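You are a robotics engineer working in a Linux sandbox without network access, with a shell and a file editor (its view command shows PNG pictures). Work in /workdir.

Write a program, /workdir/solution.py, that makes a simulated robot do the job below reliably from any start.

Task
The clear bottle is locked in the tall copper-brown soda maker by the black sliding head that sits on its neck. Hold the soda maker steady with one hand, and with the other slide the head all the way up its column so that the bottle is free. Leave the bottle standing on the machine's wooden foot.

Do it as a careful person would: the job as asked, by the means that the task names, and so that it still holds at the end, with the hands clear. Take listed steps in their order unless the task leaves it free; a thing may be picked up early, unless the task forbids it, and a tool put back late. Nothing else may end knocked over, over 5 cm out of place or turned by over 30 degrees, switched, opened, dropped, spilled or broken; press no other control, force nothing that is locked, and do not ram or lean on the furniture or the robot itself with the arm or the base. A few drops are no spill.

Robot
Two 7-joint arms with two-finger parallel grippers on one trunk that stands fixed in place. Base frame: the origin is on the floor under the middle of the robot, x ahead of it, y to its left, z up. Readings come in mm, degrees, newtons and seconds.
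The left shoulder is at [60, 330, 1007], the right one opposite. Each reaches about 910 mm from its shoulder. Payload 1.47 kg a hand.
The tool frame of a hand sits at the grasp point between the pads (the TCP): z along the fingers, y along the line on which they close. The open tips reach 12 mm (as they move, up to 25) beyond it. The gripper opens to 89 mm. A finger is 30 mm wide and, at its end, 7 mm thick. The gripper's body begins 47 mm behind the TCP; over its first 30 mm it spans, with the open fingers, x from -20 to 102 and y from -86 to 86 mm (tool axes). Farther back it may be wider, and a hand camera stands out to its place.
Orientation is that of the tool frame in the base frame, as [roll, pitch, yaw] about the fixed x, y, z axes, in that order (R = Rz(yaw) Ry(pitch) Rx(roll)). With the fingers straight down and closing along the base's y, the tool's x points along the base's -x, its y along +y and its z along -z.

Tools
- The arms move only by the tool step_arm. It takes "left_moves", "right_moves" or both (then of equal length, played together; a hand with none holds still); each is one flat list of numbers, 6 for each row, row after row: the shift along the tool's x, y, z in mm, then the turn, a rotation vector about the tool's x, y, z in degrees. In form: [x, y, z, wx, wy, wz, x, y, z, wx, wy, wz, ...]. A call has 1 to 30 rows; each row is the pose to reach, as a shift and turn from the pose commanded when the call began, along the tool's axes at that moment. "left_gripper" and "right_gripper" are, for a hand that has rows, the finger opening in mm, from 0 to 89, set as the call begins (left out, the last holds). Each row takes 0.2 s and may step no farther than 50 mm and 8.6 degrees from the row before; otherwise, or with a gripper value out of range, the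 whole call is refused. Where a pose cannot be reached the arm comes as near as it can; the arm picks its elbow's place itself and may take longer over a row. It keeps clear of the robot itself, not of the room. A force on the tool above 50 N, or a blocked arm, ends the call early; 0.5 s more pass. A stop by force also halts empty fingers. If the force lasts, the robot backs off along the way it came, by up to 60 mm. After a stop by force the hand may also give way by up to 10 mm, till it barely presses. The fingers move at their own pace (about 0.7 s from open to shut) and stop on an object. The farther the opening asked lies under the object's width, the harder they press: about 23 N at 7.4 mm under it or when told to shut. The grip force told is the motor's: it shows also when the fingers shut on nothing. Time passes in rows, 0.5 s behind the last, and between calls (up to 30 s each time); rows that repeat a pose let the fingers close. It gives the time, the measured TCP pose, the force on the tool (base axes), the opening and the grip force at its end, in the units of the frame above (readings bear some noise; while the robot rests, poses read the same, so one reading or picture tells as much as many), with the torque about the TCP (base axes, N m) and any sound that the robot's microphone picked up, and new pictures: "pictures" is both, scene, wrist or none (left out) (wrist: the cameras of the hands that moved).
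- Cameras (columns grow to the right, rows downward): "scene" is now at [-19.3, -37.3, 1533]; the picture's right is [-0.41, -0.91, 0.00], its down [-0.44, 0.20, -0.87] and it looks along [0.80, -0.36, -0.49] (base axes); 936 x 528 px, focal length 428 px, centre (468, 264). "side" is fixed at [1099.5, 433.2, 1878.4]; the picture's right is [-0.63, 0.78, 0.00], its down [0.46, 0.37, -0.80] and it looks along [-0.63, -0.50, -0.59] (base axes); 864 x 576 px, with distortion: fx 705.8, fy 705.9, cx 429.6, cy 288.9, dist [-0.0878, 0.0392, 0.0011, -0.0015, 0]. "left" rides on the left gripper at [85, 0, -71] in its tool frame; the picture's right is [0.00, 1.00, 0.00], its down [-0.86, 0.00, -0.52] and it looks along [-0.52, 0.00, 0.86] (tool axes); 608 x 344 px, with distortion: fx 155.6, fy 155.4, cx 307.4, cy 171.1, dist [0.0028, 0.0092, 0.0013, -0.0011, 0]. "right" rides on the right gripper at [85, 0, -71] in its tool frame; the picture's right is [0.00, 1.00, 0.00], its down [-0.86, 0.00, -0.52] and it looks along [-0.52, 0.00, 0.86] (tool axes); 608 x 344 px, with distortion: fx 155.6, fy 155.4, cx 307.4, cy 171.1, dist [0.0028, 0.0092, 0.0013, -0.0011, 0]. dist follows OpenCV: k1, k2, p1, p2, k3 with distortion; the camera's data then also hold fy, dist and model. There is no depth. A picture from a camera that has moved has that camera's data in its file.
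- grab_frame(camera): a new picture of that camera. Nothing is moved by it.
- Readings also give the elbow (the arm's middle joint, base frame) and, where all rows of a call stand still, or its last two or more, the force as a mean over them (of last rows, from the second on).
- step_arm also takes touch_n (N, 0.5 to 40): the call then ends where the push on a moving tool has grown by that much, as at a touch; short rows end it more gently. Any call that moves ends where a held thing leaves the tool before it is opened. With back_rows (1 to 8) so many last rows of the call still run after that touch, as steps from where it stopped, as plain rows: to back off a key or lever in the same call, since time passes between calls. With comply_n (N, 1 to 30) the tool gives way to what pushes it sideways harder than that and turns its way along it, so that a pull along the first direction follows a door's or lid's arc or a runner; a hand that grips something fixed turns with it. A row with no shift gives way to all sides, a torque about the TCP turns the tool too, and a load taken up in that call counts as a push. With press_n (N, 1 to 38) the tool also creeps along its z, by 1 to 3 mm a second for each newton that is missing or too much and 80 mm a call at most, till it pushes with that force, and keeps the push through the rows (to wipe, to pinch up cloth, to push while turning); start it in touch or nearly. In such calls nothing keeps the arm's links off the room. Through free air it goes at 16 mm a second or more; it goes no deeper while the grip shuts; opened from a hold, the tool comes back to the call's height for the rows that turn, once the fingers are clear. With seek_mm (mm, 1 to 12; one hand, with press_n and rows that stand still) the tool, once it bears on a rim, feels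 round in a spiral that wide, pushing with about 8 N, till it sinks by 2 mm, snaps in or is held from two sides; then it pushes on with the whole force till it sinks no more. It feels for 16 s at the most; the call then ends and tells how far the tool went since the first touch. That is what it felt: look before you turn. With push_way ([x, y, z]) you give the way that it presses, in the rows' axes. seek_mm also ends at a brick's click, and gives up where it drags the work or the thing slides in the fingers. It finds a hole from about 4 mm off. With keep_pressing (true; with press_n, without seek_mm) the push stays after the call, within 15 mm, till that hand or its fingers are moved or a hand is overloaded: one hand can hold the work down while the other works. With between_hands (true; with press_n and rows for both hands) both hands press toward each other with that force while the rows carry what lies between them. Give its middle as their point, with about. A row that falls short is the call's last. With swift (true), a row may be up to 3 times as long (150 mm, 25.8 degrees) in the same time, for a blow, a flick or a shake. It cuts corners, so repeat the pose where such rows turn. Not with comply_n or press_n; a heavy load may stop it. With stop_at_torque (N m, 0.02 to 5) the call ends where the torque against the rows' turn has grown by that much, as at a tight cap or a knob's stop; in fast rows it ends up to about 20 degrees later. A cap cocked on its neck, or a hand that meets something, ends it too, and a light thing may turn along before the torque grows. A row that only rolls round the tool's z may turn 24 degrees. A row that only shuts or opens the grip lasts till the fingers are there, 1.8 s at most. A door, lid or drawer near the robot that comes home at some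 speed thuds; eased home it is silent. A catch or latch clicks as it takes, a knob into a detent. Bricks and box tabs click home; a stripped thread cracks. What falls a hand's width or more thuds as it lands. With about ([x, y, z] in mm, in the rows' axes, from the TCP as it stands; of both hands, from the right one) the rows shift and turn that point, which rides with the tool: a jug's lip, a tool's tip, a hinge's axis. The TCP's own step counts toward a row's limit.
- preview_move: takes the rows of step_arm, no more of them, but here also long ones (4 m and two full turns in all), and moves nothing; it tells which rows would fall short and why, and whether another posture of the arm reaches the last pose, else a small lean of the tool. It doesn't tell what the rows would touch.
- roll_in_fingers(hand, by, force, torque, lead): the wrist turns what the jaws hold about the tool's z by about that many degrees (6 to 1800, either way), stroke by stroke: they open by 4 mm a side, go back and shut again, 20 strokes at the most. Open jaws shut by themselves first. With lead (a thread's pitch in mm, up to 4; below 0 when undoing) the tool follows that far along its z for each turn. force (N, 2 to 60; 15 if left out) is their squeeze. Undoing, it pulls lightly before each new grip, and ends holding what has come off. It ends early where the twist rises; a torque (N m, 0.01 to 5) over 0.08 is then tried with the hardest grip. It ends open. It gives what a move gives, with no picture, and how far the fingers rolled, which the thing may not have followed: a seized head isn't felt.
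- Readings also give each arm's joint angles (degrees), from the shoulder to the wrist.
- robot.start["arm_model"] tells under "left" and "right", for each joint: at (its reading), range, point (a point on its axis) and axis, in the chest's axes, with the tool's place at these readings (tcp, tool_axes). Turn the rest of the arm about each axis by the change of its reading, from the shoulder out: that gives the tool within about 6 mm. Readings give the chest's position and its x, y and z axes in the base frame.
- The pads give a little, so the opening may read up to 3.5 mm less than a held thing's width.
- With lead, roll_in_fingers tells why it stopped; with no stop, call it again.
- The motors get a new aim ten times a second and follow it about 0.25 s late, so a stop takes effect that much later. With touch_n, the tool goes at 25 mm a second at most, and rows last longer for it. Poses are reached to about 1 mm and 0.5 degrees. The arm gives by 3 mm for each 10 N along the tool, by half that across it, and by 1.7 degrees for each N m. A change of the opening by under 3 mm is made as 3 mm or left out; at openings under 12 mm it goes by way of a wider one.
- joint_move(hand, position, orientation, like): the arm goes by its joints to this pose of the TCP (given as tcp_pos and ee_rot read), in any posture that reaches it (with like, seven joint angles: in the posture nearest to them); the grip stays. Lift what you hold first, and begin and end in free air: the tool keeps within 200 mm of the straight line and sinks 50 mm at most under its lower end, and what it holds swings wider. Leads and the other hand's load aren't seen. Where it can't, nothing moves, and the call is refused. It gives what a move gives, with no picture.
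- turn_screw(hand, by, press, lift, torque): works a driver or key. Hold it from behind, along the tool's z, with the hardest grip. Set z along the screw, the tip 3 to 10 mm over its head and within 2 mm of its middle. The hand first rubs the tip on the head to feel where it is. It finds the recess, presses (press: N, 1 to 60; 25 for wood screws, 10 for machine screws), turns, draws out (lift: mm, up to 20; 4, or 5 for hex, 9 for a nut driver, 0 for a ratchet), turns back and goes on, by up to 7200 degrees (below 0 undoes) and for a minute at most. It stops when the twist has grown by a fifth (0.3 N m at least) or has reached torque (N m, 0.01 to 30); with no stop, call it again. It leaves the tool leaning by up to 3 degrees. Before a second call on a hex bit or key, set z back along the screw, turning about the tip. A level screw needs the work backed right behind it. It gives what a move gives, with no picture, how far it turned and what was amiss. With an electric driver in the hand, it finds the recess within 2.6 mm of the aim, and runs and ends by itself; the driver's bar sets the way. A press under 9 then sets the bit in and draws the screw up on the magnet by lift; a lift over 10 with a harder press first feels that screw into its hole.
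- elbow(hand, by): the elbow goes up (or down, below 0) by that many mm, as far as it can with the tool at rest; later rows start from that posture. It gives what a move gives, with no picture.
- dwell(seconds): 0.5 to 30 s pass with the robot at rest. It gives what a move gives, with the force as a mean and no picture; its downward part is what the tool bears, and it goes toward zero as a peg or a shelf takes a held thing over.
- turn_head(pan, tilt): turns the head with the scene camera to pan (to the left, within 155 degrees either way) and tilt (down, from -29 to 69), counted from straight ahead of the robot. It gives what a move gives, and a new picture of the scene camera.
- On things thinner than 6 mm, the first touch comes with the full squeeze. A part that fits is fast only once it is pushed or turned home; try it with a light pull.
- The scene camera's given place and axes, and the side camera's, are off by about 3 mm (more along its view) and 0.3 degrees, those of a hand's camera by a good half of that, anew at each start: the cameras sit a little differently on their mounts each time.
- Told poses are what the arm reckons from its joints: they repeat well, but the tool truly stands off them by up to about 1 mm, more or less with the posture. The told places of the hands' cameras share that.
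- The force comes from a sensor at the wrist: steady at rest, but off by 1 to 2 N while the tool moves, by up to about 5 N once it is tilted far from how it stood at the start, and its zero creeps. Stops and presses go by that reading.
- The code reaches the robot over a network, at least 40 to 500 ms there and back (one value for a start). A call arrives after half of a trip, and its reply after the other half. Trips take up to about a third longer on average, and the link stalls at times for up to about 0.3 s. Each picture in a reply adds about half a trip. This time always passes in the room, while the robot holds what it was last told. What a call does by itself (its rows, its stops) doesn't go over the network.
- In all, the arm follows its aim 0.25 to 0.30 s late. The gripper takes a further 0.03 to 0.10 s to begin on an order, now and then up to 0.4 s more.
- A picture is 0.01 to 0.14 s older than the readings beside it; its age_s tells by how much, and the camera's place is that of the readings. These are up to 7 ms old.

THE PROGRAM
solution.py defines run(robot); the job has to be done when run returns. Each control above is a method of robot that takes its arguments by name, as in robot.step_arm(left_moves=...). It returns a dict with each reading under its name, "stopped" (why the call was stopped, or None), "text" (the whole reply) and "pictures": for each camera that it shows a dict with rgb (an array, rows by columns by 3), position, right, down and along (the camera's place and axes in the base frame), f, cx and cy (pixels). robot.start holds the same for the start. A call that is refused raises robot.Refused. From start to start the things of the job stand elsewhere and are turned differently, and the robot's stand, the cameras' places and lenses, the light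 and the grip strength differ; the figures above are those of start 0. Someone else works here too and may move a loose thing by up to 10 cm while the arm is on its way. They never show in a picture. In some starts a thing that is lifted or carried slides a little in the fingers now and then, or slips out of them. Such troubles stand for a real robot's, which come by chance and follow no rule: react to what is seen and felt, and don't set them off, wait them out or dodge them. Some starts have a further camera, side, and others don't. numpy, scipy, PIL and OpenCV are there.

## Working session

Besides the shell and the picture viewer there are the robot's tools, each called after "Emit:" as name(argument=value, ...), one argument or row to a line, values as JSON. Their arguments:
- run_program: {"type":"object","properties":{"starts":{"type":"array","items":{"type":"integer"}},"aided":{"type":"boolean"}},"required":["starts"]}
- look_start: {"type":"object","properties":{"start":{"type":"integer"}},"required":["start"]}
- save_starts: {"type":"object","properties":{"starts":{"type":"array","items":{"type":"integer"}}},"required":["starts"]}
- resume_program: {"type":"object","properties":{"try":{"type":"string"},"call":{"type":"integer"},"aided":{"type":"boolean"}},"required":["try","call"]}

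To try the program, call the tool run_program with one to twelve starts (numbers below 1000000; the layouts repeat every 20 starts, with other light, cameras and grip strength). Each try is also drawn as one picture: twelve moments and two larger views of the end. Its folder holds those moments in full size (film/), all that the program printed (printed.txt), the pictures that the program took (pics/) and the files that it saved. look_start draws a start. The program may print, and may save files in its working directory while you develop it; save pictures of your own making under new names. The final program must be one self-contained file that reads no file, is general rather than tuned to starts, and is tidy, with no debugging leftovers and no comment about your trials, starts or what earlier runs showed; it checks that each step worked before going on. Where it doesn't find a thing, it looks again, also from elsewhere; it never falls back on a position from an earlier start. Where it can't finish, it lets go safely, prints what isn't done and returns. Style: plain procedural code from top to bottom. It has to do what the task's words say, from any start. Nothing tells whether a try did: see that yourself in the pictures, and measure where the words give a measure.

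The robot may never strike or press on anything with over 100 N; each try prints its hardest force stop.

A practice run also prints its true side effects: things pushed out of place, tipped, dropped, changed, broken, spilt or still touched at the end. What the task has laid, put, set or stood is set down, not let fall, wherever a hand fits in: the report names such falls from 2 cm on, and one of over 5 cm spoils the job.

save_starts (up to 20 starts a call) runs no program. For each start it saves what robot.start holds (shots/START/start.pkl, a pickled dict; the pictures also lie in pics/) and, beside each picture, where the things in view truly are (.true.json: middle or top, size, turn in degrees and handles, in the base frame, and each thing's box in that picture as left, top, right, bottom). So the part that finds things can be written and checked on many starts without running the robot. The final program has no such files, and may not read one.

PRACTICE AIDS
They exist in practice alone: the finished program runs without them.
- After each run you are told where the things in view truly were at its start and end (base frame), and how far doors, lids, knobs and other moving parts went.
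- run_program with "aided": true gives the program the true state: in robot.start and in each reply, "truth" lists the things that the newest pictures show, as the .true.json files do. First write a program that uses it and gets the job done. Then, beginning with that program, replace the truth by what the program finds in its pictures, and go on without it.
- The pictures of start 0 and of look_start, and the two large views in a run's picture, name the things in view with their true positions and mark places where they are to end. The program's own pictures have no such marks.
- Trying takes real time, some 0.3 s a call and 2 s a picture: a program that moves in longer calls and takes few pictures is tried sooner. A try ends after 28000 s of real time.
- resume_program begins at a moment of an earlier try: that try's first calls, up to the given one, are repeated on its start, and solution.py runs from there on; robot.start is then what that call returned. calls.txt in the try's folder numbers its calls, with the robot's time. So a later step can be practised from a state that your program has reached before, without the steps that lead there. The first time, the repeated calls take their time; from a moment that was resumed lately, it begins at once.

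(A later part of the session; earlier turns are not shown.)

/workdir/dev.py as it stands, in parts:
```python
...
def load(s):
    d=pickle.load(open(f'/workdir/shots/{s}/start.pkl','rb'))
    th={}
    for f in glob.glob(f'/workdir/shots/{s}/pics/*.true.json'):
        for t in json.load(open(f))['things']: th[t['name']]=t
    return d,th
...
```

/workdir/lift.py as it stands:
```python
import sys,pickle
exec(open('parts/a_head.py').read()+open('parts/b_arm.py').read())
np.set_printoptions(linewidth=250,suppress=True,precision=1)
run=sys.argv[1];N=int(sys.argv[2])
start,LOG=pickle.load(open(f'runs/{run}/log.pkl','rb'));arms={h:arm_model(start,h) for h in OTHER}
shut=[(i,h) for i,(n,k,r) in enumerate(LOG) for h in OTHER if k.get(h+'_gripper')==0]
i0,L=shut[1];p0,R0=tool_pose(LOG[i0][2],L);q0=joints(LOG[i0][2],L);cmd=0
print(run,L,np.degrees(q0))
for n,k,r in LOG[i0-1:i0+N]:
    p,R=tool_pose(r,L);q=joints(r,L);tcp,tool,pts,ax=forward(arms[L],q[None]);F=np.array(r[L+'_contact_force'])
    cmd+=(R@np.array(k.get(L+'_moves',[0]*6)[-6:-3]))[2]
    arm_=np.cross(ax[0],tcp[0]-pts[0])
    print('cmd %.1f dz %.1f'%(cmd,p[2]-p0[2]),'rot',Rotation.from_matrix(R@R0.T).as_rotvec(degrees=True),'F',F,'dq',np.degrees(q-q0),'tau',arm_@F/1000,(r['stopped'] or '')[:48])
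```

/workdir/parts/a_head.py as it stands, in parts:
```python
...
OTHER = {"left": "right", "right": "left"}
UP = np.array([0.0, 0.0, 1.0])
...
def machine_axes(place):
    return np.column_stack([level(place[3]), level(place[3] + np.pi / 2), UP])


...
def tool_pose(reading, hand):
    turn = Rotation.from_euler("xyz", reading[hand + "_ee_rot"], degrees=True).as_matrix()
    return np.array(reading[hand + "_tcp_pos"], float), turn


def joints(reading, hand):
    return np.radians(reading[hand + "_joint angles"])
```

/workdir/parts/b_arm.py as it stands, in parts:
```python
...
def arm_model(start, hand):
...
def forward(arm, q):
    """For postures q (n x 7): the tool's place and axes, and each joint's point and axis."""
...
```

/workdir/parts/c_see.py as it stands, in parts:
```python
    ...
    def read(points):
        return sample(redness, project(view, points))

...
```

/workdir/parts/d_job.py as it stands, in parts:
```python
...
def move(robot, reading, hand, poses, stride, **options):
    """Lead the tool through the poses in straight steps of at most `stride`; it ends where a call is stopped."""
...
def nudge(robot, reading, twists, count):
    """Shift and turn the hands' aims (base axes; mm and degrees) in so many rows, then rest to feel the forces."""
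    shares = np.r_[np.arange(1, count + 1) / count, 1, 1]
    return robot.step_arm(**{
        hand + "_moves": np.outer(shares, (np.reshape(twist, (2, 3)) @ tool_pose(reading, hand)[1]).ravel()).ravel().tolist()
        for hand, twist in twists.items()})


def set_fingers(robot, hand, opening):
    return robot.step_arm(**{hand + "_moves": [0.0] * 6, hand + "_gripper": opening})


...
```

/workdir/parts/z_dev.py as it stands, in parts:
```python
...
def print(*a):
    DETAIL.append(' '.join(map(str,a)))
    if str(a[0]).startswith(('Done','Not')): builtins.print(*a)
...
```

```bash
cd /workdir && python lift.py 010_start14 16; python lift.py 011_start0 14; python lift.py 011_start57 20; python - <<'E'
import pickle
start,LOG=pickle.load(open('runs/011_start7/log.pkl','rb'))
for i,(n,k,r) in enumerate(LOG):
    if r['stopped']:
        print(i,n,{a:(b[-6:] if isinstance(b,list) else b) for a,b in k.items()});print(r['text'][:1500]);break
print(start['arm_model']['left'].keys())
E
```

```text
010_start14 left [ 121.   -33.7  -74.3  123.3 -145.6   44.1   28.5]
cmd 0.3 dz 1.1 rot [-0.3 -0.1  0.1] F [ 3.8  1.8 -2.8] dq [ 0.1 -0.1  0.   0.  -0.2  0.2  0.2] tau [-2.2 -0.5 -3.   0.   0.5  0.6 -0. ] 
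cmd 0.3 dz 0.0 rot [0. 0. 0.] F [ 3.5  1.2 -2.7] dq [0. 0. 0. 0. 0. 0. 0.] tau [-1.8 -0.4 -2.6  0.2  0.4  0.4 -0. ] 
cmd 0.3 dz 0.0 rot [ 0.   0.1 -0. ] F [ 3.   2.3 -5.3] dq [ 0.   0.   0.   0.   0.1 -0.1 -0.1] tau [-2.2 -0.5 -3.8  1.5  0.7  0.2 -0. ] 
cmd 7.3 dz 1.6 rot [ 0.2  0.4 -0.1] F [  2.7   1.8 -14.7] dq [ 0.  -0.6  0.3  0.   0.8 -0.1 -1.3] tau [-1.8 -0.2 -6.8  6.3  1.7 -0.9 -0. ] 
cmd 14.3 dz 8.1 rot [ 0.2  0.4 -0.1] F [  2.4   2.8 -20.9] dq [-0.5 -0.4  1.1 -0.6  1.8 -0.8 -2.1] tau [-2.3 -0.1 -9.2  9.4  2.3 -1.4 -0. ] 
cmd 21.3 dz 15.2 rot [ 0.2  0.4 -0.2] F [  3.    1.7 -21.1] dq [-1.1 -0.3  1.9 -1.2  2.7 -1.5 -3. ] tau [-1.9  0.2 -9.1  9.6  2.2 -1.5 -0. ] 
cmd 66.3 dz 60.3 rot [ 0.2  0.4 -0.3] F [  1.9   1.  -21.5] dq [-3.7  1.1  5.8 -5.9  9.8 -5.4 -9.2] tau [-1.2  0.9 -8.3 10.5  2.  -1.2 -0. ] 
cmd 111.3 dz 105.1 rot [ 0.2  0.3 -0.2] F [  1.6   0.8 -20.4] dq [ -4.7   2.2   8.3 -10.9  17.6  -7.9 -16.6] tau [-1.   1.1 -7.5 10.3  1.7 -0.6 -0. ] 
cmd 151.2 dz 144.8 rot [ 0.2  0.5 -0.3] F [  1.8   1.  -21. ] dq [ -4.7   3.    9.7 -15.7  24.8  -9.7 -24. ] tau [-1.1  1.  -7.7 10.5  1.6  0.1 -0. ] 
cmd 153.7 dz 147.2 rot [ 0.2  0.3 -0.3] F [  1.5   2.1 -20.9] dq [ -4.7   3.1   9.7 -16.   25.2  -9.8 -24.4] tau [-1.6  0.7 -8.  10.3  1.6  0.3 -0. ] 
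cmd 156.2 dz 150.1 rot [ 0.2  0.4 -0.3] F [  1.8   0.  -21.4] dq [ -4.8   3.2   9.9 -16.3  25.6  -9.9 -24.9] tau [-0.6  1.3 -7.5 11.   1.6 -0.  -0. ] 
cmd 158.7 dz 152.6 rot [ 0.2  0.5 -0.3] F [  0.5   1.1 -22.1] dq [ -4.7   3.3   9.9 -16.7  26.2 -10.1 -25.4] tau [-0.7  1.2 -7.5 11.3  1.7  0.  -0. ] 
cmd 161.2 dz 153.2 rot [ 0.3  0.5 -0.4] F [  1.    1.1 -23.8] dq [ -4.6   3.5   9.8 -16.9  26.7 -10.2 -25.8] tau [-0.9  1.3 -8.2 12.2  1.8  0.1 -0. ] 
cmd 163.7 dz 153.8 rot [ 0.4  0.7 -0.5] F [  3.9   0.1 -26.8] dq [ -4.5   3.5   9.6 -17.2  27.3 -10.5 -26.4] tau [ -1.4   1.3 -10.   13.5   2.    0.5  -0. ] 
cmd 166.2 dz 154.2 rot [ 0.5  0.9 -0.6] F [  3.    0.  -28.5] dq [ -4.6   3.6   9.6 -17.3  27.8 -10.7 -26.8] tau [ -1.    1.6 -10.1  14.6   2.1   0.3  -0. ] 
cmd 155.9 dz 154.0 rot [ 0.1  0.3 -0.6] F [  2.9  -0.7 -14.8] dq [ -4.7   3.6   9.6 -17.   26.1 -10.7 -25.2] tau [-0.6  0.9 -5.6  7.5  1.1  0.1 -0. ] 
cmd 155.9 dz 152.7 rot [-0.1 -0.3 -0.1] F [ 3.2  2.6 -2.5] dq [ -4.9   3.9   9.8 -16.6  24.7 -10.1 -23.5] tau [-2.4 -1.  -3.1  0.2  0.2  1.  -0. ] 
011_start0 left [ 65.7  39.3 -41.   90.6  -9.3 -35.5 -57.8]
cmd 0.1 dz -1.1 rot [ 0.1 -0.1 -0. ] F [ 0.  -0.3  0.3] dq [-0.1  0.1  0.   0.  -0.1  0.   0. ] tau [ 0.2 -0.2  0.1 -0.2 -0.  -0.1  0. ] 
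cmd 0.1 dz 0.0 rot [0. 0. 0.] F [-0.8  0.7  1.9] dq [0. 0. 0. 0. 0. 0. 0.] tau [-0.  -1.5 -0.5 -0.9  0.2 -0.5 -0. ] 
cmd 0.1 dz -0.1 rot [-0.  -0.  -0.1] F [-2.1  0.7  2.8] dq [-0.1 -0.1  0.1  0.2 -0.2 -0.2  0.1] tau [ 0.6 -2.2 -0.3 -1.5  0.2 -0.8 -0. ] 
cmd 7.1 dz 0.2 rot [0.4 0.5 0. ] F [-4.6  3.4 -4.9] dq [ 0.  -0.7  0.3  0.3 -0.7  0.8  0.1] tau [ 0.3  2.6  1.   2.9 -0.6  0.6  0. ] 
cmd 14.1 dz 0.7 rot [0.7 1.1 0. ] F [ -4.4   1.5 -10.7] dq [-0.1 -1.3  0.6  0.3 -1.5  1.8  0.3] tau [ 1.3  7.   2.9  5.5 -1.4  1.7  0. ] 
cmd 21.1 dz 6.0 rot [0.8 1.2 0. ] F [ -3.4   1.5 -12.4] dq [-0.3 -1.9  0.8  0.1 -2.1  2.7  0.5] tau [ 0.8  8.2  2.9  6.6 -1.5  2.2  0. ] 
cmd 71.1 dz 56.0 rot [0.8 1.2 0.1] F [ -4.8   2.3 -13.7] dq [-3.  -6.3  3.9 -4.2 -7.6  9.5  2.3] tau [ 1.   8.9  2.7  7.4 -1.5  2.3  0. ] 
cmd 121.1 dz 105.9 rot [0.8 1.2 0. ] F [ -4.5   2.  -12.9] dq [ -9.2  -9.9  11.7 -10.3 -14.8  16.9   4.7] tau [ 1.1  8.5  2.   7.1 -1.3  2.1  0. ] 
cmd 161.1 dz 147.6 rot [ 0.8  1.2 -0.2] F [ -3.5   0.2 -13.1] dq [-18.8 -12.   24.9 -16.7 -20.5  24.4   4.4] tau [ 1.6  9.3  1.7  7.3 -1.2  2.1  0. ] 
cmd 163.6 dz 149.5 rot [ 0.9  1.3 -0.2] F [ -3.9  -1.  -12.6] dq [-19.5 -12.   26.  -17.2 -20.7  24.8   4.1] tau [ 2.5  9.1  2.2  7.  -1.2  1.9  0. ] 
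cmd 166.1 dz 152.3 rot [ 0.8  1.2 -0.2] F [ -5.1   0.5 -13.4] dq [-19.9 -12.1  26.6 -17.4 -20.8  25.2   4. ] tau [ 2.3  9.1  2.   7.4 -1.2  2.   0. ] 
cmd 168.6 dz 153.6 rot [ 1.   1.4 -0.1] F [ -4.4   1.6 -14.4] dq [-20.6 -12.   27.6 -18.  -20.9  25.8   3.7] tau [ 1.2  9.8  1.3  8.1 -1.1  2.4  0. ] 
cmd 171.1 dz 154.1 rot [ 0.9  1.5 -0.2] F [ -2.9  -0.9 -15.7] dq [-21.2 -12.   28.6 -18.3 -21.   26.3   3.4] tau [ 2.  11.7  1.8  9.  -1.3  2.7  0. ] 
cmd 163.2 dz 153.4 rot [ 0.7  1.1 -0.4] F [ -3.2  -0.1 -16. ] dq [-20.2 -12.1  26.9 -17.5 -21.   24.9   3.9] tau [ 1.7 11.7  1.7  9.1 -1.3  2.7  0. ] 
cmd 155.1 dz 152.5 rot [ 0.2  0.5 -0.4] F [ 0.3 -2.5 -9.8] dq [-18.2 -12.1  23.8 -16.6 -20.4  23.2   4.7] tau [ 1.3  8.2  1.4  5.7 -0.9  1.8  0. ] 
011_start57 left [-101.6  -36.5  133.1   71.4 -145.9    7.1   82. ]
cmd 0.5 dz 1.8 rot [-0.2 -0.3 -0.1] F [2.8 1.  0.3] dq [-0.1  0.2  0.4  0.2 -0.7  0.6  0.4] tau [-2.1  0.3 -1.5  0.4 -0.1  0.3 -0. ] 
cmd 0.5 dz 0.0 rot [0. 0. 0.] F [ 3.6  1.4 -2.6] dq [0. 0. 0. 0. 0. 0. 0.] tau [-2.8 -1.6 -1.2  2.2 -0.2 -0.4 -0. ] 
cmd 0.5 dz 0.4 rot [ 0.1  0.1 -0.1] F [ 0.7  1.7 -5.6] dq [ 0.   0.1  0.1  0.  -0.2 -0.1  0.1] tau [-1.3 -3.4  0.4  3.5 -0.1 -1.3  0. ] 
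cmd 7.5 dz 7.7 rot [ 0.  -0.  -0.1] F [ -0.7   1.4 -10.2] dq [-0.1  0.1 -0.3 -1.1  0.4 -1.2 -0.4] tau [-0.4 -6.5  2.2  5.7 -0.1 -2.6  0. ] 
cmd 57.5 dz 60.2 rot [ 0.   0.  -0.2] F [ -1.5   1.3 -10.1] dq [ -1.   -2.8  -7.9 -11.5  10.6 -11.7  -5.3] tau [ 0.1 -6.4  2.6  5.  -0.2 -2.6  0. ] 
cmd 107.5 dz 111.0 rot [ 0.  -0.1 -0.3] F [  0.6   0.8 -10.1] dq [ -8.1 -16.6 -34.8 -36.7  31.  -32.8   4.4] tau [-0.8 -7.   2.3  2.8 -0.3 -2.5  0. ] 
cmd 144.8 dz 120.1 rot [-0.1 -0.4 -0.6] F [ 0.8  1.  -9.1] dq [-11.1 -21.9 -55.6 -40.9  53.6 -40.2   3.8] tau [-1.  -6.4  2.   0.8 -0.4 -2.2  0. ] 
cmd 173.0 dz 120.3 rot [-0.1 -0.3 -0.7] F [  1.9  -1.  -10.2] dq [-11.2 -21.8 -55.4 -40.9  53.9 -40.3   3.4] tau [-0.5 -7.9  2.5  0.4 -0.2 -2.3  0. ] 
cmd 201.0 dz 121.4 rot [-0.1 -0.3 -0.9] F [  0.9  -0.6 -10.3] dq [-11.3 -21.7 -55.5 -40.8  54.5 -40.4   2.8] tau [-0.2 -7.7  2.5  0.2 -0.2 -2.4  0. ] 
cmd 227.9 dz 122.4 rot [-0.1 -0.3 -0.9] F [  2.7  -2.1 -10.2] dq [-11.2 -21.7 -55.7 -40.8  54.6 -40.5   2.8] tau [-0.4 -8.2  2.7  0.3 -0.1 -2.3  0. ] 
cmd 253.8 dz 123.1 rot [-0.1 -0.3 -0.9] F [  1.4  -1.4 -10.5] dq [-11.3 -21.6 -55.8 -40.7  54.8 -40.6   2.7] tau [-0.  -8.1  2.7  0.1 -0.1 -2.4  0. ] 
cmd 279.0 dz 124.3 rot [-0.1 -0.4 -0.9] F [  1.6  -1.2 -10.2] dq [-11.3 -21.6 -56.  -40.7  55.  -40.6   2.6] tau [-0.2 -7.9  2.6  0.2 -0.2 -2.4  0. ] 
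cmd 303.0 dz 125.2 rot [-0.2 -0.6 -0.8] F [  1.9  -2.  -10.3] dq [-11.2 -21.6 -56.3 -40.7  55.1 -40.5   2.6] tau [ 0.  -8.2  2.8 -0.  -0.1 -2.3  0. ] 
cmd 326.1 dz 126.1 rot [-0.2 -0.6 -0.8] F [  2.2  -2.3 -10.2] dq [-11.3 -21.5 -56.3 -40.7  55.2 -40.7   2.5] tau [ 0.  -8.2  2.8 -0.  -0.1 -2.3  0. ] 
cmd 348.3 dz 126.8 rot [-0.2 -0.6 -0.8] F [  4.6  -2.8 -10.5] dq [-11.3 -21.5 -56.4 -40.8  55.3 -40.8   2.5] tau [-1.  -8.9  2.8  0.6 -0.2 -2.2  0. ] 
cmd 369.8 dz 127.9 rot [-0.2 -0.6 -0.9] F [  3.   -1.5 -10.4] dq [-11.4 -21.3 -56.3 -40.8  55.4 -40.8   2.4] tau [-0.8 -8.3  2.6  0.6 -0.3 -2.3  0. ] 
cmd 390.2 dz 129.2 rot [-0.2 -0.6 -1. ] F [  3.1  -1.6 -10.7] dq [-11.6 -21.2 -56.2 -40.9  55.6 -40.9   2.2] tau [-0.8 -8.5  2.6  0.6 -0.3 -2.4  0. ] 
cmd 409.3 dz 129.6 rot [-0.3 -0.6 -1. ] F [  4.4  -2.9 -10. ] dq [-11.6 -21.2 -56.2 -40.9  55.6 -40.9   2.2] tau [-0.9 -8.5  2.6  0.5 -0.2 -2.1  0. ] 
cmd 428.0 dz 129.7 rot [-0.3 -0.6 -1. ] F [  4.3  -2.9 -10.4] dq [-11.6 -21.1 -56.2 -40.9  55.6 -40.9   2.1] tau [-0.8 -8.8  2.7  0.5 -0.2 -2.2  0. ] 
cmd 446.6 dz 131.4 rot [-0.3 -0.6 -1.1] F [  3.2  -2.8 -10.5] dq [-11.7 -20.9 -56.1 -41.   55.8 -41.    1.9] tau [-0.2 -8.7  2.8  0.1 -0.1 -2.3  0. ] 
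cmd 463.5 dz 131.9 rot [-0.3 -0.6 -1.1] F [  4.8  -3.7 -10.3] dq [-11.6 -20.9 -56.1 -40.9  55.8 -41.1   1.9] tau [-0.6 -9.   2.8  0.3 -0.2 -2.1  0. ] 
26 step_arm {'right_moves': [-0.26179819157098605, 49.97464296885534, -1.5705164253607393, 0.0, 0.0, 0.0], 'left_moves': [0.0, 0.0, 0.0, 0.0, 0.0, 0.0]}
clock: 81.5
left_tcp_pos: [662.6, -136.6, 1118.2]
left_ee_rot: [-170.4, -78.1, -91.8]
left_contact_force: [-3.2, 1.6, 1.8]
left_mean force: [0.36, 1.35, 20.8]
left_moment: [0.05, 0.56, -0.04]
left_gripper_width: 68.0
left_finger_force: 27.8
left_joint angles: [28.0, 32.9, -3.1, 75.9, 90.3, 55.4, -106.9]
left_elbow: [241.0, 237.0, 1224.1]
right_tcp_pos: [510.2, -190.4, 1207.8]
right_ee_rot: [92.9, 0.4, 97.8]
right_contact_force: [0.0, -0.1, -11.2]
right_mean force: [2.64, -1.88, -22.03]
right_moment: [0.23, -0.29, 0.11]
right_gripper_width: 10.4
right_finger_force: 27.9
right_joint angles: [28.0, -36.7, -10.2, 139.8, -133.5, 16.9, 38.7]
right_elbow: [-54.0, -400.8, 1272.9]
left joints allow a turn about the tool's z of: [60.0, -280.0]
right joints allow a turn about the tool's z of: [210.0, -270.0]
chest position: [-0.2, -0.0, 1007.1]
chest axes: [[1.0, -0.0001, 0.0001], [0.0001, 1.0, 0.0002], [-0.0001, -0.0002, 1.0]]
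head pan, tilt: [-12.1, 31.5]
stops so far: 1
stopped in row 12 (right hand): the arm was blocked; the commanded pose is now the measured one
dict_keys(['at', 'range', 'point', 'axis', 'slides', 'tcp', 'tool_axes'])
```

```bash
cd /workdir && ls runs/011_start7; sed -n 1,32p runs/011_start7/calls.txt | cut -c1-160; python - <<'E'
import pickle,numpy as np
np.set_printoptions(linewidth=200,suppress=True,precision=2)
start,LOG=pickle.load(open('runs/011_start7/log.pkl','rb'))
m=start['arm_model']['right']
for k in m: print(k,np.array(m[k]).tolist())
E
python lift.py 011_start9 14; python lift.py 011_start11 14
```

```text
calls.txt
detail.txt
film
film.png
log.pkl
pics
printed.txt
solution.py
1 5.9 s turn_head
2 6.9 s step_arm
3 21.0 s step_arm
4 24.7 s step_arm
5 25.6 s step_arm
6 30.6 s step_arm
7 31.5 s step_arm
8 34.3 s step_arm
9 35.2 s step_arm
10 39.8 s step_arm
11 41.1 s step_arm
12 48.8 s step_arm
13 52.3 s step_arm
14 53.2 s step_arm
15 58.7 s step_arm
16 60.4 s step_arm
17 61.3 s step_arm
18 64.1 s step_arm
19 65.0 s step_arm
20 68.5 s step_arm
21 69.8 s step_arm
22 71.9 s step_arm
23 73.4 s step_arm
24 74.9 s step_arm
25 76.4 s step_arm
26 77.9 s step_arm
27 81.5 s step_arm
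28 85.2 s step_arm
29 88.8 s step_arm
30 92.4 s step_arm
31 96.0 s step_arm
32 99.6 s step_arm
at [-51.44, -37.47, 25.53, 99.61, 16.68, 114.09, 156.23]
range [[-175.0, 175.0], [-116.0, 118.0], [-175.0, 175.0], [-3.0, 181.0], [-175.0, 175.0], [-95.0, 178.0], [-175.0, 175.0]]
point [[60.0, -330.0, 0.0], [60.0, -330.0, 0.0], [-51.1, -190.6, 232.5], [-10.0, -205.9, 261.4], [257.4, -299.0, 469.1], [257.4, -299.0, 469.1], [327.1, -329.6, 372.2]]
axis [[0.0, 0.0, 1.0], [0.782, 0.6233, 0.0], [-0.3792, 0.4757, 0.7937], [0.4925, 0.8299, -0.2622], [0.8357, -0.3668, 0.4088], [0.402, 0.9156, -0.0002], [0.0006, -0.0005, -1.0]]
slides [False, False, False, False, False, False, False]
tcp [327.1, -329.6, 222.4]
tool_axes [[-1.0, -0.0011, -0.0006], [-0.0011, 1.0, -0.0005], [0.0006, -0.0005, -1.0]]
011_start9 left [ 83.5  37.6 -53.2  79.4 -93.8  21.5  35.8]
cmd -0.7 dz -1.3 rot [-0.1  0.1 -0. ] F [0.  0.1 0.6] dq [0.  0.1 0.  0.  0.  0.  0. ] tau [-0.1 -0.4 -0.2 -0.3 -0.   0.1  0. ] 
cmd -0.7 dz 0.0 rot [0. 0. 0.] F [-0.3 -0.1  2.7] dq [0. 0. 0. 0. 0. 0. 0.] tau [ 0.2 -1.6 -0.7 -1.5 -0.   0.3  0. ] 
cmd -0.7 dz -0.1 rot [ 0.   0.1 -0.1] F [-2.4  1.3  3.1] dq [ 0.2 -0.1 -0.1  0.2 -0.3  0.   0.2] tau [ 0.5 -2.  -0.8 -1.6 -0.   0.4  0. ] 
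cmd 6.3 dz 0.1 rot [0.1 0.6 0. ] F [-1.7  1.8 -6.3] dq [ 0.  -0.4  0.4  0.2  1.   0.  -1.4] tau [-0.2  3.3  1.7  3.6  0.1 -0.7 -0. ] 
cmd 13.3 dz 8.3 rot [0.1 0.6 0.1] F [-5.2  3.1 -9.9] dq [-0.3 -1.   0.9 -0.3  2.3  0.1 -3.5] tau [ 0.9  5.1  3.3  5.5  0.2 -1.3 -0. ] 
cmd 63.3 dz 59.6 rot [ 0.1  0.5 -0. ] F [-6.5  2.5 -9.7] dq [ -3.4  -4.1   4.1  -4.3  10.    0.2 -15.6] tau [ 1.9  5.1  3.4  5.   0.2 -1.1 -0. ] 
cmd 113.3 dz 109.2 rot [ 0.1  0.5 -0. ] F [-4.2  0.3 -9.9] dq [ -7.5  -6.    8.6  -9.5  18.7   1.3 -28.3] tau [ 2.   6.   3.4  4.9  0.3 -0.8 -0. ] 
cmd 149.3 dz 145.8 rot [0.1 0.5 0.1] F [-6.1  2.3 -9.9] dq [-11.3  -6.3  12.8 -14.8  25.7   2.9 -38. ] tau [ 1.8  5.4  2.8  4.8  0.3 -0.1 -0. ] 
cmd 151.8 dz 147.9 rot [0.1 0.5 0.2] F [ -5.8   3.  -10.1] dq [-11.5  -6.2  13.1 -15.3  26.2   3.2 -38.7] tau [ 1.3  5.3  2.4  5.   0.3  0.1 -0. ] 
cmd 154.3 dz 150.9 rot [0.1 0.5 0.2] F [-3.7  0.5 -9.4] dq [-11.9  -6.2  13.4 -15.7  26.7   3.3 -39.4] tau [ 1.6  5.8  2.7  4.7  0.3 -0.2 -0. ] 
cmd 156.8 dz 152.5 rot [0.1 0.6 0.2] F [ -5.    1.6 -10.6] dq [-12.   -6.3  13.6 -15.9  27.    3.5 -39.9] tau [ 1.7  6.1  2.8  5.2  0.4 -0.1 -0. ] 
cmd 159.3 dz 153.1 rot [0.2 0.8 0.2] F [ -4.1   0.9 -12.6] dq [-12.5  -6.   14.2 -16.5  27.9   3.6 -40.8] tau [ 1.6  7.8  3.3  6.5  0.5 -0.  -0. ] 
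cmd 161.8 dz 153.3 rot [0.2 0.9 0.2] F [ -4.3   2.  -14.9] dq [-12.7  -6.   14.4 -16.7  28.3   3.7 -41.3] tau [ 1.1  9.1  3.3  7.8  0.5  0.3 -0. ] 
cmd 153.9 dz 152.2 rot [0.1 0.4 0.1] F [-5.8  2.6 -9.2] dq [-11.9  -6.3  13.5 -15.8  26.6   3.3 -39.4] tau [ 1.5  4.8  2.3  4.4  0.3  0.  -0. ] 
cmd 148.5 dz 151.9 rot [-0.1 -0.2  0. ] F [-1.7  0.8  2.7] dq [-11.4  -6.3  12.6 -15.3  25.2   2.8 -37.7] tau [ 0.4 -2.2 -0.4 -1.7 -0.1 -0.1  0. ] 
011_start11 right [-29.1 -26.   41.9 133.7 151.5  31.6 -47.5]
cmd -0.8 dz -2.0 rot [0.  0.2 0. ] F [-0.4  1.4 -0.6] dq [ 0.   0.1  0.   0.1 -0.1  0.   0. ] tau [ 0.8  0.1  0.9  0.1 -0.1  0.1  0. ] 
cmd -0.8 dz 0.0 rot [0. 0. 0.] F [-0.1  0.2  2.4] dq [0. 0. 0. 0. 0. 0. 0.] tau [ 0.1 -0.9 -0.3 -1.4  0.1  0.5 -0. ] 
cmd -0.8 dz -0.1 rot [0.  0.  0.1] F [-0.9  0.8  2.8] dq [ 0.1  0.  -0.1  0.1 -0.2  0.2  0.1] tau [ 0.6 -1.2  0.  -1.7  0.1  0.7 -0. ] 
cmd 6.2 dz 0.6 rot [-0.2  0.6  0.1] F [ -1.5   1.5 -10.5] dq [ 0.6 -0.1 -0.5 -0.2 -1.3 -0.8  1.1] tau [ 1.   3.6  2.8  5.8 -0.5 -1.6  0. ] 
cmd 13.2 dz 9.1 rot [-0.2  0.6  0.1] F [ -3.4   2.5 -10.4] dq [ 1.1 -0.3 -1.  -1.1 -2.6 -1.7  2.5] tau [ 1.9  3.2  3.6  5.7 -0.6 -1.3  0. ] 
cmd 63.2 dz 59.0 rot [-0.2  0.6  0.1] F [ -3.3   1.5 -10. ] dq [  4.4  -0.8  -4.5  -6.8 -11.2  -7.6  11. ] tau [ 1.4  3.2  2.9  5.7 -0.3 -1.1  0. ] 
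cmd 113.2 dz 108.9 rot [-0.1  0.5  0. ] F [ -0.8   1.6 -10.2] dq [  8.3   0.1  -7.6 -13.  -21.7 -13.2  20.9] tau [ 1.   4.   2.6  5.7 -0.1 -0.7  0. ] 
cmd 149.3 dz 144.4 rot [-0.1  0.5  0.1] F [ -0.7   1.8 -10.1] dq [ 11.5   1.2  -9.8 -17.3 -31.4 -16.7  29.7] tau [ 1.1  4.1  2.5  5.7  0.1 -0.3  0. ] 
cmd 151.8 dz 147.1 rot [-0.1  0.5  0. ] F [ -2.    2.3 -10.3] dq [ 11.7   1.3 -10.  -17.6 -32.2 -17.   30.4] tau [ 1.5  3.8  3.   5.7  0.1 -0.1  0. ] 
cmd 154.3 dz 150.0 rot [-0.2  0.5 -0.1] F [-0.9  2.1 -9.8] dq [ 11.8   1.4 -10.  -18.  -32.8 -17.4  31. ] tau [ 1.3  3.9  2.7  5.5  0.1 -0.1  0. ] 
cmd 156.8 dz 152.3 rot [-0.2  0.5 -0.1] F [ -1.4   1.8 -10.4] dq [ 12.    1.5 -10.1 -18.2 -33.5 -17.5  31.6] tau [ 1.2  4.1  2.6  5.8  0.1 -0.2  0. ] 
cmd 159.3 dz 152.5 rot [-0.3  0.6 -0. ] F [ -1.8   2.2 -13.3] dq [ 12.3   1.6 -10.3 -18.3 -34.4 -17.6  32.3] tau [ 1.5  5.2  3.3  7.5  0.2 -0.2  0. ] 
cmd 161.8 dz 152.9 rot [-0.4  0.9 -0. ] F [ -2.9   2.2 -16.7] dq [ 12.6   1.8 -10.4 -18.4 -35.4 -18.   33.3] tau [ 1.7  6.5  3.8  9.4  0.3 -0.4  0. ] 
cmd 153.2 dz 152.1 rot [-0.1  0.2  0. ] F [-2.9  2.3 -6.8] dq [ 11.8   1.4 -10.1 -18.1 -32.7 -17.2  30.9] tau [1.7 2.  2.6 3.6 0.1 0.2 0. ] 
cmd 149.0 dz 151.9 rot [ 0.  -0.1 -0. ] F [-0.5  1.7  2.7] dq [ 11.4   1.3  -9.9 -18.1 -31.5 -17.   29.8] tau [ 1.  -1.5  0.7 -1.8 -0.   0.6 -0. ] 
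```

```bash
cd /workdir && cat > parts/x_exp.py <<'E'

import pickle
np.set_printoptions(linewidth=220,suppress=True,precision=1)
def show(tag,r,arms,L,H):
    q=joints(r,L);tcp,tool,pts,ax=forward(arms[L],q[None]);F=np.array(r[L+'_contact_force'])
    T={t['name']:t for t in r.get('truth',[])}
    print(tag,'L',np.array(r[L+'_tcp_pos']),'F',F,'mean',r.get(L+'_mean force'),'q',np.degrees(q).round(),'tau',np.cross(ax[0],tcp[0]-pts[0])@F/1000,'H z %.0f Fz %.0f'%(r[H+'_tcp_pos'][2],r[H+'_contact_force'][2]),T.get('soda maker head',{}).get('now'),T.get('soda maker',{}).get('tilt'),(r['stopped'] or '')[:60])
E
cat parts/a_head.py parts/b_arm.py parts/c_see.py parts/d_job.py parts/x_exp.py > solution.py; cat >> solution.py <<'E'
def run(robot):
    start=pickle.load(open('/workdir/runs/011_start7/log.pkl','rb'))[0];arms={h:arm_model(start,h) for h in OTHER}
    L,H='right','left';r=robot.start
    m=[t for t in start['truth'] if t['name']=='soda maker'][0];place=np.array([0,0,910,np.radians(m['yaw']-90),0])
    ahead, aside, _ = machine_axes(place).T
    bear = np.r_[-0.75 * UP + 0.15 * ahead, 0.13 * aside]
    r=nudge(robot,r,{H:25*bear},5);show('press',r,arms,L,H)
    for i in range(3):
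        R=tool_pose(r,L)[1]
        r=robot.step_arm(right_moves=[0.0]*6*8,press_n=30,push_way=(UP@R).tolist());show('press_n',r,arms,L,H)
        print([l for l in r['text'].split('\n') if ':' not in l or 'press' in l or 'went' in l])
    r=robot.dwell(seconds=1);show('dwell',r,arms,L,H)
E
```

```text
(no output)
```

Emit:
resume_program(
  try="011_start7",
  call=21,
  aided=true,
)

```text
start 7: the program ran to its end; ended at 81 s after 5 calls; force stops 0; side effects: soda maker is still touched; soda maker head is still touched; picture: runs/012_start7/film.png
truly, at the start (base frame, mm): soda maker middle [609.0, -162.0, 1144.0], turned -73.0 degrees; soda maker head middle [577.0, -172.0, 1158.0], slid to 152.0 (shut 0.0, open 155.0); soda bottle middle [566.0, -175.0, 1028.0], turned 17.0 degrees; gas button middle [585.0, -169.0, 1189.0], slid to -0.0 (shut 0.0, open 6.0); sponge middle [620.0, 130.0, 926.0]
truly, at the end (base frame, mm): soda maker middle [606.0, -162.0, 1145.0], turned -71.0 degrees; soda maker head middle [575.0, -173.0, 1209.0], slid to 103.5 (shut 0.0, open 155.0); soda bottle middle [562.0, -178.0, 1030.0], turned 19.0 degrees; gas button middle [584.0, -170.0, 1239.0], slid to -0.0 (shut 0.0, open 6.0); toaster cancel button middle [725.0, -380.0, 948.0], slid to -0.0 (shut 0.0, open 2.0); toaster lever middle [831.0, -410.0, 1036.0], slid to -0.0 (shut 0.0, open 76.0); sponge middle [620.0, 130.0, 926.0]; toaster browning dial middle [722.0, -440.0, 948.0], turned to 100.0 degrees (shut 0.0, open 250.0); toaster middle [862.0, -410.0, 1005.0], turned -90.0 degrees; dishwasher program dial middle [523.0, -60.0, 777.0], turned to 0.0 degrees (shut 0.0, open 240.0); dishwasher power button middle [532.0, 0.0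, 771.0], slid to -0.0 (shut 0.0, open 2.0); dishwasher stop cock middle [1074.0, -210.0, 1090.0], turned to 0.0 degrees (shut 0.0, open 90.0); dishwasher start button middle [532.0, -340.0, 771.0], slid to -0.0 (shut 0.0, open 2.0)
truly, parts that move: soda maker head slides from 0 (shut) to 155 (open) mm: 152 at the start, 103.5 to 152 on the way, 103.5 at the end; gas button slides from 0 (shut) to 6 (open) mm: -0 at the start, -0 to -0 on the way, -0 at the end; dishwasher power button slides from 0 (shut) to 2 (open) mm: -0 at the start, -0 to -0 on the way, -0 at the end; dishwasher program dial turns from 0 (shut) to 240 (open) degrees: 0 at the start, 0 to 0 on the way, 0 at the end; toaster lever slides from 0 (shut) to 76 (open) mm: -0 at the start, -0 to -0 on the way, -0 at the end; toaster browning dial turns from 0 (shut) to 250 (open) degrees: 100 at the start, 100 to 100 on the way, 100 at the end; dishwasher stop cock turns from 0 (shut) to 90 (open) degrees: 0 at the start, 0 to 0 on the way, 0 at the end; dishwasher start button slides from 0 (shut) to 2 (open) mm: -0 at the start, -0 to -0 on the way, -0 at the end
press L [ 514.2 -193.5 1168.3] F [-0.1  0.   3.6] mean [-1.68, -1.09, 3.55] q [  36.  -37.  -16.  146. -147.   27.   51.] tau [ 0.  -1.6  0.3 -2.1 -0.1  0.7  0. ] H z 1118 Fz 18 152.0 0 
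press_n L [ 512.6 -191.7 1171.8] F [  1.5  -1.7 -22.6] mean [0.34, -1.22, -16.73] q [  33.  -36.  -14.  145. -142.   24.   46.] tau [-1.  10.3 -2.8 13.2  0.5 -3.5 -0. ] H z 1118 Fz 18 149.9 0 
[]
press_n L [ 511.8 -191.8 1187.1] F [  2.4  -0.6 -21.9] mean [2.61, -0.75, -22.36] q [  32.  -37.  -13.  143. -139.   21.   43.] tau [-0.6 10.3 -2.3 12.8  0.3 -3.3 -0. ] H z 1118 Fz 17 135.2 0 
[]
press_n L [ 511.1 -190.5 1220.9] F [  0.7  -0.4 -10.6] mean [3.56, -1.12, -22.43] q [  28.  -37.  -10.  138. -130.   15.   35.] tau [-0.3  5.  -0.8  6.3 -0.1 -1.3 -0. ] H z 1118 Fz 2 103.6 1 stopped in row 8 (right hand): the arm was blocked; the comm
[]
dwell L [ 511.3 -190.7 1221. ] F [-0.1  0.1 -9.1] mean [0.06, 0.16, -8.97] q [  27.  -37.  -10.  138. -130.   15.   35.] tau [ 0.1  4.2 -0.4  5.5 -0.1 -1.3 -0. ] H z 1118 Fz 2 103.5 1
```

```bash
cd /workdir && for r in 011_start11 011_start0 011_start9 011_start57 010_start14 011_start12; do python - $r <<'E'
import sys,pickle
start,LOG=pickle.load(open(f'runs/{sys.argv[1]}/log.pkl','rb'))
print(sys.argv[1],[(i+1,h,k[h+'_gripper']) for i,(n,k,r) in enumerate(LOG) for h in('left','right') if k.get(h+'_gripper') in(0,45.0)])
E
done
cat > mkexp.sh <<'X'
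#!/bin/sh
# usage: mkexp.sh RUN L  (body on stdin)
cat parts/a_head.py parts/b_arm.py parts/c_see.py parts/d_job.py parts/x_exp.py > solution.py
cat >> solution.py <<E
def run(robot):
    start,LOG=pickle.load(open('/workdir/runs/$1/log.pkl','rb'));arms={h:arm_model(start,h) for h in OTHER}
    L='$2';H=OTHER[L];r=robot.start
    m=[t for t in start['truth'] if t['name']=='soda maker'][0];place=np.array([0,0,910,np.radians(m['yaw']-90),0])
    ahead, aside, _ = machine_axes(place).T
    bear = np.r_[-0.75 * UP + 0.15 * ahead, 0.13 * aside];lift=np.r_[UP,0,0,0]
E
cat >> solution.py
X
chmod +x mkexp.sh
cat > exp_top.txt <<'E'
    zero=np.array([LOG[i-1][2][L+'_contact_force'] for i,(n,k,rr) in enumerate(LOG) if k.get(L+'_gripper')==0][0]);print('zero',zero)
    DATA=[]
    for by in (0,-70,-70,-70):
        if by:
            try: r=robot.elbow(hand=L,by=by)
            except robot.Refused as e: print(e);break
        for _ in range(3): r=nudge(robot,r,{H:np.clip(28-r[H+'_contact_force'][2],0,20)*bear},4)
        best=0;flat=0
        for i in range(9):
            r=nudge(robot,r,{L:4*lift},2);F=zero[2]-r[L+'_contact_force'][2]
            flat=flat+1 if F<best+0.8 and F>17 else 0;best=max(best,F)
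            if flat>=2 or F>38 or r['stopped']: break
        show('by %d n %d flat %d pull %.1f elbow %s'%(by,i,flat,F,r[L+'_elbow']),r,arms,L,H);DATA.append((flat,zero,r))
        for _ in range(5):
            F=zero[2]-r[L+'_contact_force'][2]
            if F>5: r=nudge(robot,r,{L:-0.5*F*lift},2)
        r=nudge(robot,r,{H:-0.7*r[H+'_contact_force'][2]*bear},3)
    pickle.dump((arms,L,DATA),open('data.pkl','wb'))
E
./mkexp.sh 011_start11 right < exp_top.txt
```

```text
011_start11 [(11, 'left', 0), (20, 'right', 0), (34, 'right', 45.0)]
011_start0 [(11, 'right', 0), (20, 'left', 0), (34, 'left', 45.0)]
011_start9 [(11, 'right', 0), (20, 'left', 0), (34, 'left', 45.0)]
011_start57 [(11, 'right', 0), (20, 'left', 0), (54, 'left', 45.0), (65, 'left', 0), (72, 'left', 45.0)]
010_start14 [(10, 'right', 0), (19, 'left', 0), (34, 'left', 45.0)]
011_start12 [(11, 'left', 0), (20, 'right', 0), (32, 'right', 45.0)]
```

Emit:
resume_program(
  try="011_start11",
  call=33,
  aided=true,
)

```text
start 11: the program ran to its end; ended at 214 s after 63 calls; force stops 0; side effects: soda maker is still touched; soda maker head is still touched; picture: runs/013_start11/film.png
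truly, at the start (base frame, mm): soda maker middle [683.0, -131.0, 1144.0], turned -74.0 degrees; soda maker head middle [651.0, -141.0, 1158.0], slid to 152.0 (shut 0.0, open 155.0); soda bottle middle [640.0, -144.0, 1028.0], turned 16.0 degrees; gas button middle [659.0, -138.0, 1189.0], slid to -0.0 (shut 0.0, open 6.0); sponge middle [620.0, 130.0, 926.0]
truly, at the end (base frame, mm): soda maker middle [670.0, -128.0, 1148.0], turned -77.0 degrees; soda maker head middle [644.0, -134.0, 1315.0], slid to -0.0 (shut 0.0, open 155.0); soda bottle middle [625.0, -140.0, 1034.0], turned 13.0 degrees; gas button middle [654.0, -132.0, 1345.0], slid to -0.0 (shut 0.0, open 6.0); sponge middle [620.0, 130.0, 926.0]; toaster lever middle [831.0, -410.0, 1036.0], slid to -0.0 (shut 0.0, open 76.0); toaster middle [862.0, -410.0, 1005.0], turned -90.0 degrees; toaster browning dial middle [722.0, -440.0, 948.0], turned to 100.0 degrees (shut 0.0, open 250.0); dishwasher program dial middle [523.0, -60.0, 777.0], turned to 0.0 degrees (shut 0.0, open 240.0); dishwasher stop cock middle [1074.0, -210.0, 1090.0], turned to 0.0 degrees (shut 0.0, open 90.0); dishwasher power button middle [532.0, 0.0, 771.0], slid to -0.0 (shut 0.0, open 2.0)
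truly, parts that move: soda maker head slides from 0 (shut) to 155 (open) mm: 152 at the start, -0 to 152 on the way, -0 at the end; gas button slides from 0 (shut) to 6 (open) mm: -0 at the start, -0 to -0 on the way, -0 at the end; dishwasher power button slides from 0 (shut) to 2 (open) mm: -0 at the start, -0 to -0 on the way, -0 at the end; dishwasher program dial turns from 0 (shut) to 240 (open) degrees: 0 at the start, 0 to 0 on the way, 0 at the end; toaster lever slides from 0 (shut) to 76 (open) mm: -0 at the start, -0 to -0 on the way, -0 at the end; dishwasher stop cock turns from 0 (shut) to 90 (open) degrees: 0 at the start, 0 to 0 on the way, 0 at the end; toaster browning dial turns from 0 (shut) to 250 (open) degrees: 100 at the start, 100 to 100 on the way, 100 at the end; dishwasher start button slides from 0 (shut) to 2 (open) mm: -0 at the start, -0 to -0 on the way, -0 at the end
zero [-0.4  1.4 -0.6]
by 0 n 7 flat 2 pull 22.0 elbow [-6.0, -285.2, 1294.1] L [ 584.8 -158.7 1323.8] F [ -0.3   3.8 -22.6] mean [-0.16, 3.9, -22.73] q [-15. -24.  30. 115. 109.  13.  -8.] tau [ 2.  10.   5.  12.9  0.4  0.2  0. ] H z 1102 Fz 20 -0.0 1 
by -70 n 8 flat 0 pull 34.3 elbow [-0.8, -138.9, 1226.9] L [ 587.8 -156.9 1331.3] F [  7.1   2.  -34.9] mean [6.93, 1.98, -34.95] q [-61. -48.  51. 118. 115.  43.  13.] tau [-0.2  4.3 15.8 15.5 -3.8  2.2  0. ] H z 1090 Fz 21 -0.0 3 
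by -70 n 6 flat 2 pull 29.3 elbow [41.0, -75.8, 1162.0] L [ 589.7 -153.1 1332.1] F [  2.4  -0.1 -29.9] mean [2.29, -0.1, -29.86] q [-77. -65.  50. 119. 123.  60.  23.] tau [-0.5 -1.3 15.5  9.  -4.9  2.8  0. ] H z 1078 Fz 22 -0.0 4 
by -70 n 6 flat 2 pull 26.8 elbow [93.9, -51.0, 1105.0] L [ 591.8 -154.1 1332.9] F [  0.    1.2 -27.4] mean [0.11, 1.36, -27.59] q [-89. -78.  46. 121. 131.  73.  31.] tau [ 0.6 -5.  14.4  3.6 -4.9  3.8  0. ] H z 1066 Fz 22 -0.0 4
```

```bash
cd /workdir && ./mkexp.sh 011_start11 left <<'E'
    arms={h:arm_model(robot.start,h) for h in OTHER}
    r=set_fingers(robot,L,0)
    p,R=tool_pose(r,L)
    DATA=[]
    for y in (330,-40):
        r=move(robot,r,L,[(np.array([400,y,1050.]),R),(np.array([400,y,890.]),R)],30)
        zero=np.array(r[L+'_contact_force'])
        r=move(robot,r,L,[(np.array([560,y,890.]),R)],8,touch_n=4);show('touch',r,arms,L,H)
        best=0;flat=0
        for i in range(14):
            r=nudge(robot,r,{L:np.r_[4,0,0,0,0,0]},2);F=zero[0]-r[L+'_contact_force'][0];show('push',r,arms,L,H)
            flat=flat+1 if F<best+0.8 and F>17 else 0;best=max(best,F)
            if flat>=2 or F>40 or r['stopped']: break
        r=nudge(robot,r,{L:np.r_[-100,0,0,0,0,0]},6)
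        r=move(robot,r,L,[(np.array([400,y,1050.]),R)],30)
E
```

```text
(no output)
```

Emit:
run_program(
  starts=[11],
  aided=true,
)

```text
start 11: the program ran to its end; ended at 46 s after 18 calls; force stops 1, the hardest at 52 N; side effects: none; picture: runs/014_start11/film.png
truly, at the start (base frame, mm): soda maker middle [683.0, -131.0, 1144.0], turned -74.0 degrees; soda maker head middle [651.0, -141.0, 1158.0], slid to 152.0 (shut 0.0, open 155.0); soda bottle middle [640.0, -144.0, 1028.0], turned 16.0 degrees; gas button middle [659.0, -138.0, 1189.0], slid to -0.0 (shut 0.0, open 6.0); sponge middle [620.0, 130.0, 926.0]
truly, at the end (base frame, mm): soda maker middle [683.0, -131.0, 1144.0], turned -74.0 degrees; soda maker head middle [651.0, -141.0, 1158.0], slid to 152.0 (shut 0.0, open 155.0); soda bottle middle [640.0, -144.0, 1028.0], turned 16.0 degrees; dishwasher program dial middle [523.0, -60.0, 777.0], turned to 0.0 degrees (shut 0.0, open 240.0); sponge middle [620.0, 130.0, 926.0]; gas button middle [659.0, -138.0, 1189.0], slid to -0.0 (shut 0.0, open 6.0); dishwasher power button middle [532.0, 0.0, 771.0], slid to -0.0 (shut 0.0, open 2.0); dishwasher start button middle [532.0, -340.0, 771.0], slid to -0.0 (shut 0.0, open 2.0)
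truly, parts that move: soda maker head slides from 0 (shut) to 155 (open) mm: 152 at the start, 152 to 152 on the way, 152 at the end; gas button slides from 0 (shut) to 6 (open) mm: -0 at the start, -0 to -0 on the way, -0 at the end; dishwasher power button slides from 0 (shut) to 2 (open) mm: -0 at the start, -0 to -0 on the way, -0 at the end; dishwasher program dial turns from 0 (shut) to 240 (open) degrees: 0 at the start, 0 to 0 on the way, 0 at the end; dishwasher start button slides from 0 (shut) to 2 (open) mm: -0 at the start, -0 to -0 on the way, -0 at the end; dishwasher door turns from 0 (shut) to 88 (open) degrees: -0 at the start, -0 to -0 on the way, -0 at the end
touch L [504.4 329.6 890.6] F [-0.3  0.   0.1] mean None q [ 101.  -69.  -78.  124.  -67.   88. -134.] tau [0.  0.  0.  0.1 0.1 0.  0. ] H z 1229 Fz -0 152.0 0 stopped in row 15 (left hand): the force on the tool changed
push L [504.4 330.  890.7] F [-12.2   1.8   2.5] mean [-12.42, 1.83, 2.54] q [ 101.  -69.  -79.  124.  -67.   88. -134.] tau [-0.8  0.1 -0.6  2.8  1.8  2.2  0. ] H z 1230 Fz -0 152.0 0 
push L [504.5 330.  890.6] F [-24.5   4.1   5.3] mean [-24.49, 4.14, 5.32] q [ 101.  -69.  -79.  124.  -67.   87. -134.] tau [-1.8  0.4 -1.2  5.5  3.6  4.5  0. ] H z 1230 Fz 0 152.0 0 
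push L [504.5 330.  890.6] F [-36.7   6.4   8. ] mean [-36.58, 6.42, 8.05] q [ 101.  -69.  -79.  124.  -67.   87. -134.] tau [-2.8  0.6 -1.8  8.2  5.4  6.7  0. ] H z 1230 Fz -0 152.0 0 
push L [504.8 330.5 890.3] F [-5.3  1.4  2.1] mean [-47.49, 8.74, 10.84] q [ 101.  -69.  -78.  124.  -67.   87. -134.] tau [-0.6  0.2  0.   0.9  0.7  1.   0. ] H z 1229 Fz -0 152.0 0 stopped in row 4 (left hand): the force on the tool passed i
touch L [504.2 -39.6 889.2] F [0.  0.4 0.4] mean None q [ 170.  -46. -113.   94.  -44.   71. -113.] tau [-0.2  0.2 -0.  -0.1 -0.   0.1  0. ] H z 1229 Fz -0 152.0 0 stopped in row 14 (left hand): the force on the tool changed
push L [504.4 -39.7 889.3] F [-8.4  4.2  1.7] mean [-8.27, 4.28, 1.65] q [ 170.  -46. -113.   95.  -45.   71. -113.] tau [ 1.2 -0.3  0.9  2.9  1.3  1.6  0. ] H z 1230 Fz -0 152.0 0 
push L [504.4 -39.6 889.3] F [-17.1   8.2   2.6] mean [-16.91, 8.21, 2.7] q [ 170.  -46. -113.   94.  -45.   71. -113.] tau [ 2.7 -0.8  1.8  6.1  2.6  3.3  0. ] H z 1230 Fz -0 152.0 0 
push L [504.4 -39.6 889.3] F [-25.7  12.8   4.9] mean [-25.35, 12.52, 4.88] q [ 170.  -46. -113.   94.  -45.   71. -113.] tau [ 3.8 -0.9  2.8  8.9  3.9  5.   0. ] H z 1230 Fz -0 152.0 0 
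push L [504.4 -39.6 889.2] F [-34.2  17.1   7.3] mean [-34.01, 16.99, 7.23] q [ 170.  -46. -113.   94.  -45.   71. -113.] tau [ 5.  -0.9  3.9 11.6  5.2  6.6  0. ] H z 1230 Fz -0 152.0 0 
push L [504.4 -39.6 889.2] F [-42.8  21.5   9.6] mean [-42.63, 21.47, 9.67] q [ 170.  -46. -113.   94.  -45.   71. -113.] tau [ 6.3 -1.   4.9 14.4  6.4  8.3  0. ] H z 1230 Fz -0 152.0 0
```

```bash
cd /workdir && cat > strength.py <<'E'
import pickle
exec(open('parts/a_head.py').read()+open('parts/b_arm.py').read())
np.set_printoptions(linewidth=220,suppress=True,precision=3)
def row(tag,arm,r,L,zero):
    q=joints(r,L);tcp,tool,pts,ax=forward(arm,q[None]);F=np.array(r.get(L+'_mean force') or r[L+'_contact_force'])-zero
    tip=tcp[0]+15*tool[0][:,2]
    tau=np.cross(ax[0],tip-pts[0])@F/1000
    lev=lambda p:np.cross(ax[0],p-pts[0])@-UP/1000
    cg=0.25*(pts[0,3]+pts[0,4])/2+0.4*pts[0,4]+0.35*(tcp[0]-130*tool[0][:,2])
    print(tag,'Fz %.1f'%F[2],'tau234',tau[1:4],'lever tip',lev(tip)[1:4],'lever cg',lev(cg)[1:4])
for run,L,idx in (('011_start7','right',(24,25)),('011_start12','right',(26,27,28)),('010_start14','left',(29,30))):
    start,LOG=pickle.load(open(f'runs/{run}/log.pkl','rb'));arm=arm_model(start,L)
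    zero=np.array([LOG[i-1][2][L+'_contact_force'] for i,(n,k,rr) in enumerate(LOG) if k.get(L+'_gripper')==0][0])
    for i in idx: row(run+' %d'%i,arm,LOG[i][2],L,zero)
arms,L,DATA=pickle.load(open('runs/013_start11/data.pkl','rb'))
for flat,zero,r in DATA: row('11 flat %d'%flat,arms[L],r,L,zero)
E
python strength.py
```

```text
011_start7 24 Fz -21.3 tau234 [ 9.907 -2.829 12.709] lever tip [ 0.466 -0.087  0.607] lever cg [ 0.211 -0.042  0.345]
011_start7 25 Fz -21.4 tau234 [10.037 -2.861 12.722] lever tip [ 0.466 -0.084  0.607] lever cg [ 0.211 -0.041  0.345]
011_start12 26 Fz -21.8 tau234 [ 9.549  3.093 12.357] lever tip [0.416 0.131 0.567] lever cg [0.264 0.058 0.349]
011_start12 27 Fz -23.7 tau234 [10.325  3.755 13.42 ] lever tip [0.415 0.131 0.567] lever cg [0.264 0.059 0.348]
011_start12 28 Fz -24.0 tau234 [10.307  4.403 13.521] lever tip [0.415 0.131 0.567] lever cg [0.265 0.058 0.348]
010_start14 29 Fz -21.1 tau234 [ 2.077 -5.317 11.981] lever tip [ 0.072 -0.317  0.54 ] lever cg [ 0.02  -0.184  0.313]
010_start14 30 Fz -24.2 tau234 [ 2.289 -6.736 13.584] lever tip [ 0.07  -0.317  0.54 ] lever cg [ 0.018 -0.185  0.312]
11 flat 2 Fz -22.1 tau234 [10.356  4.251 13.133] lever tip [0.474 0.124 0.606] lever cg [0.237 0.073 0.342]
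11 flat 0 Fz -34.4 tau234 [ 4.734 15.266 16.129] lever tip [0.109 0.417 0.461] lever cg [0.017 0.231 0.274]
11 flat 2 Fz -29.3 tau234 [-0.871 15.224  9.571] lever tip [-0.053  0.516  0.3  ] lever cg [-0.076  0.282  0.201]
11 flat 2 Fz -27.0 tau234 [-4.677 14.571  4.074] lever tip [-0.174  0.535  0.151] lever cg [-0.14   0.291  0.135]
```

```bash
cd /workdir && sed 's/for by in (0,-70,-70,-70)/for by in (0,60,-120)/; s/range(9)/range(14)/' exp_top.txt | ./mkexp.sh 011_start0 left
```

```text
(no output)
```

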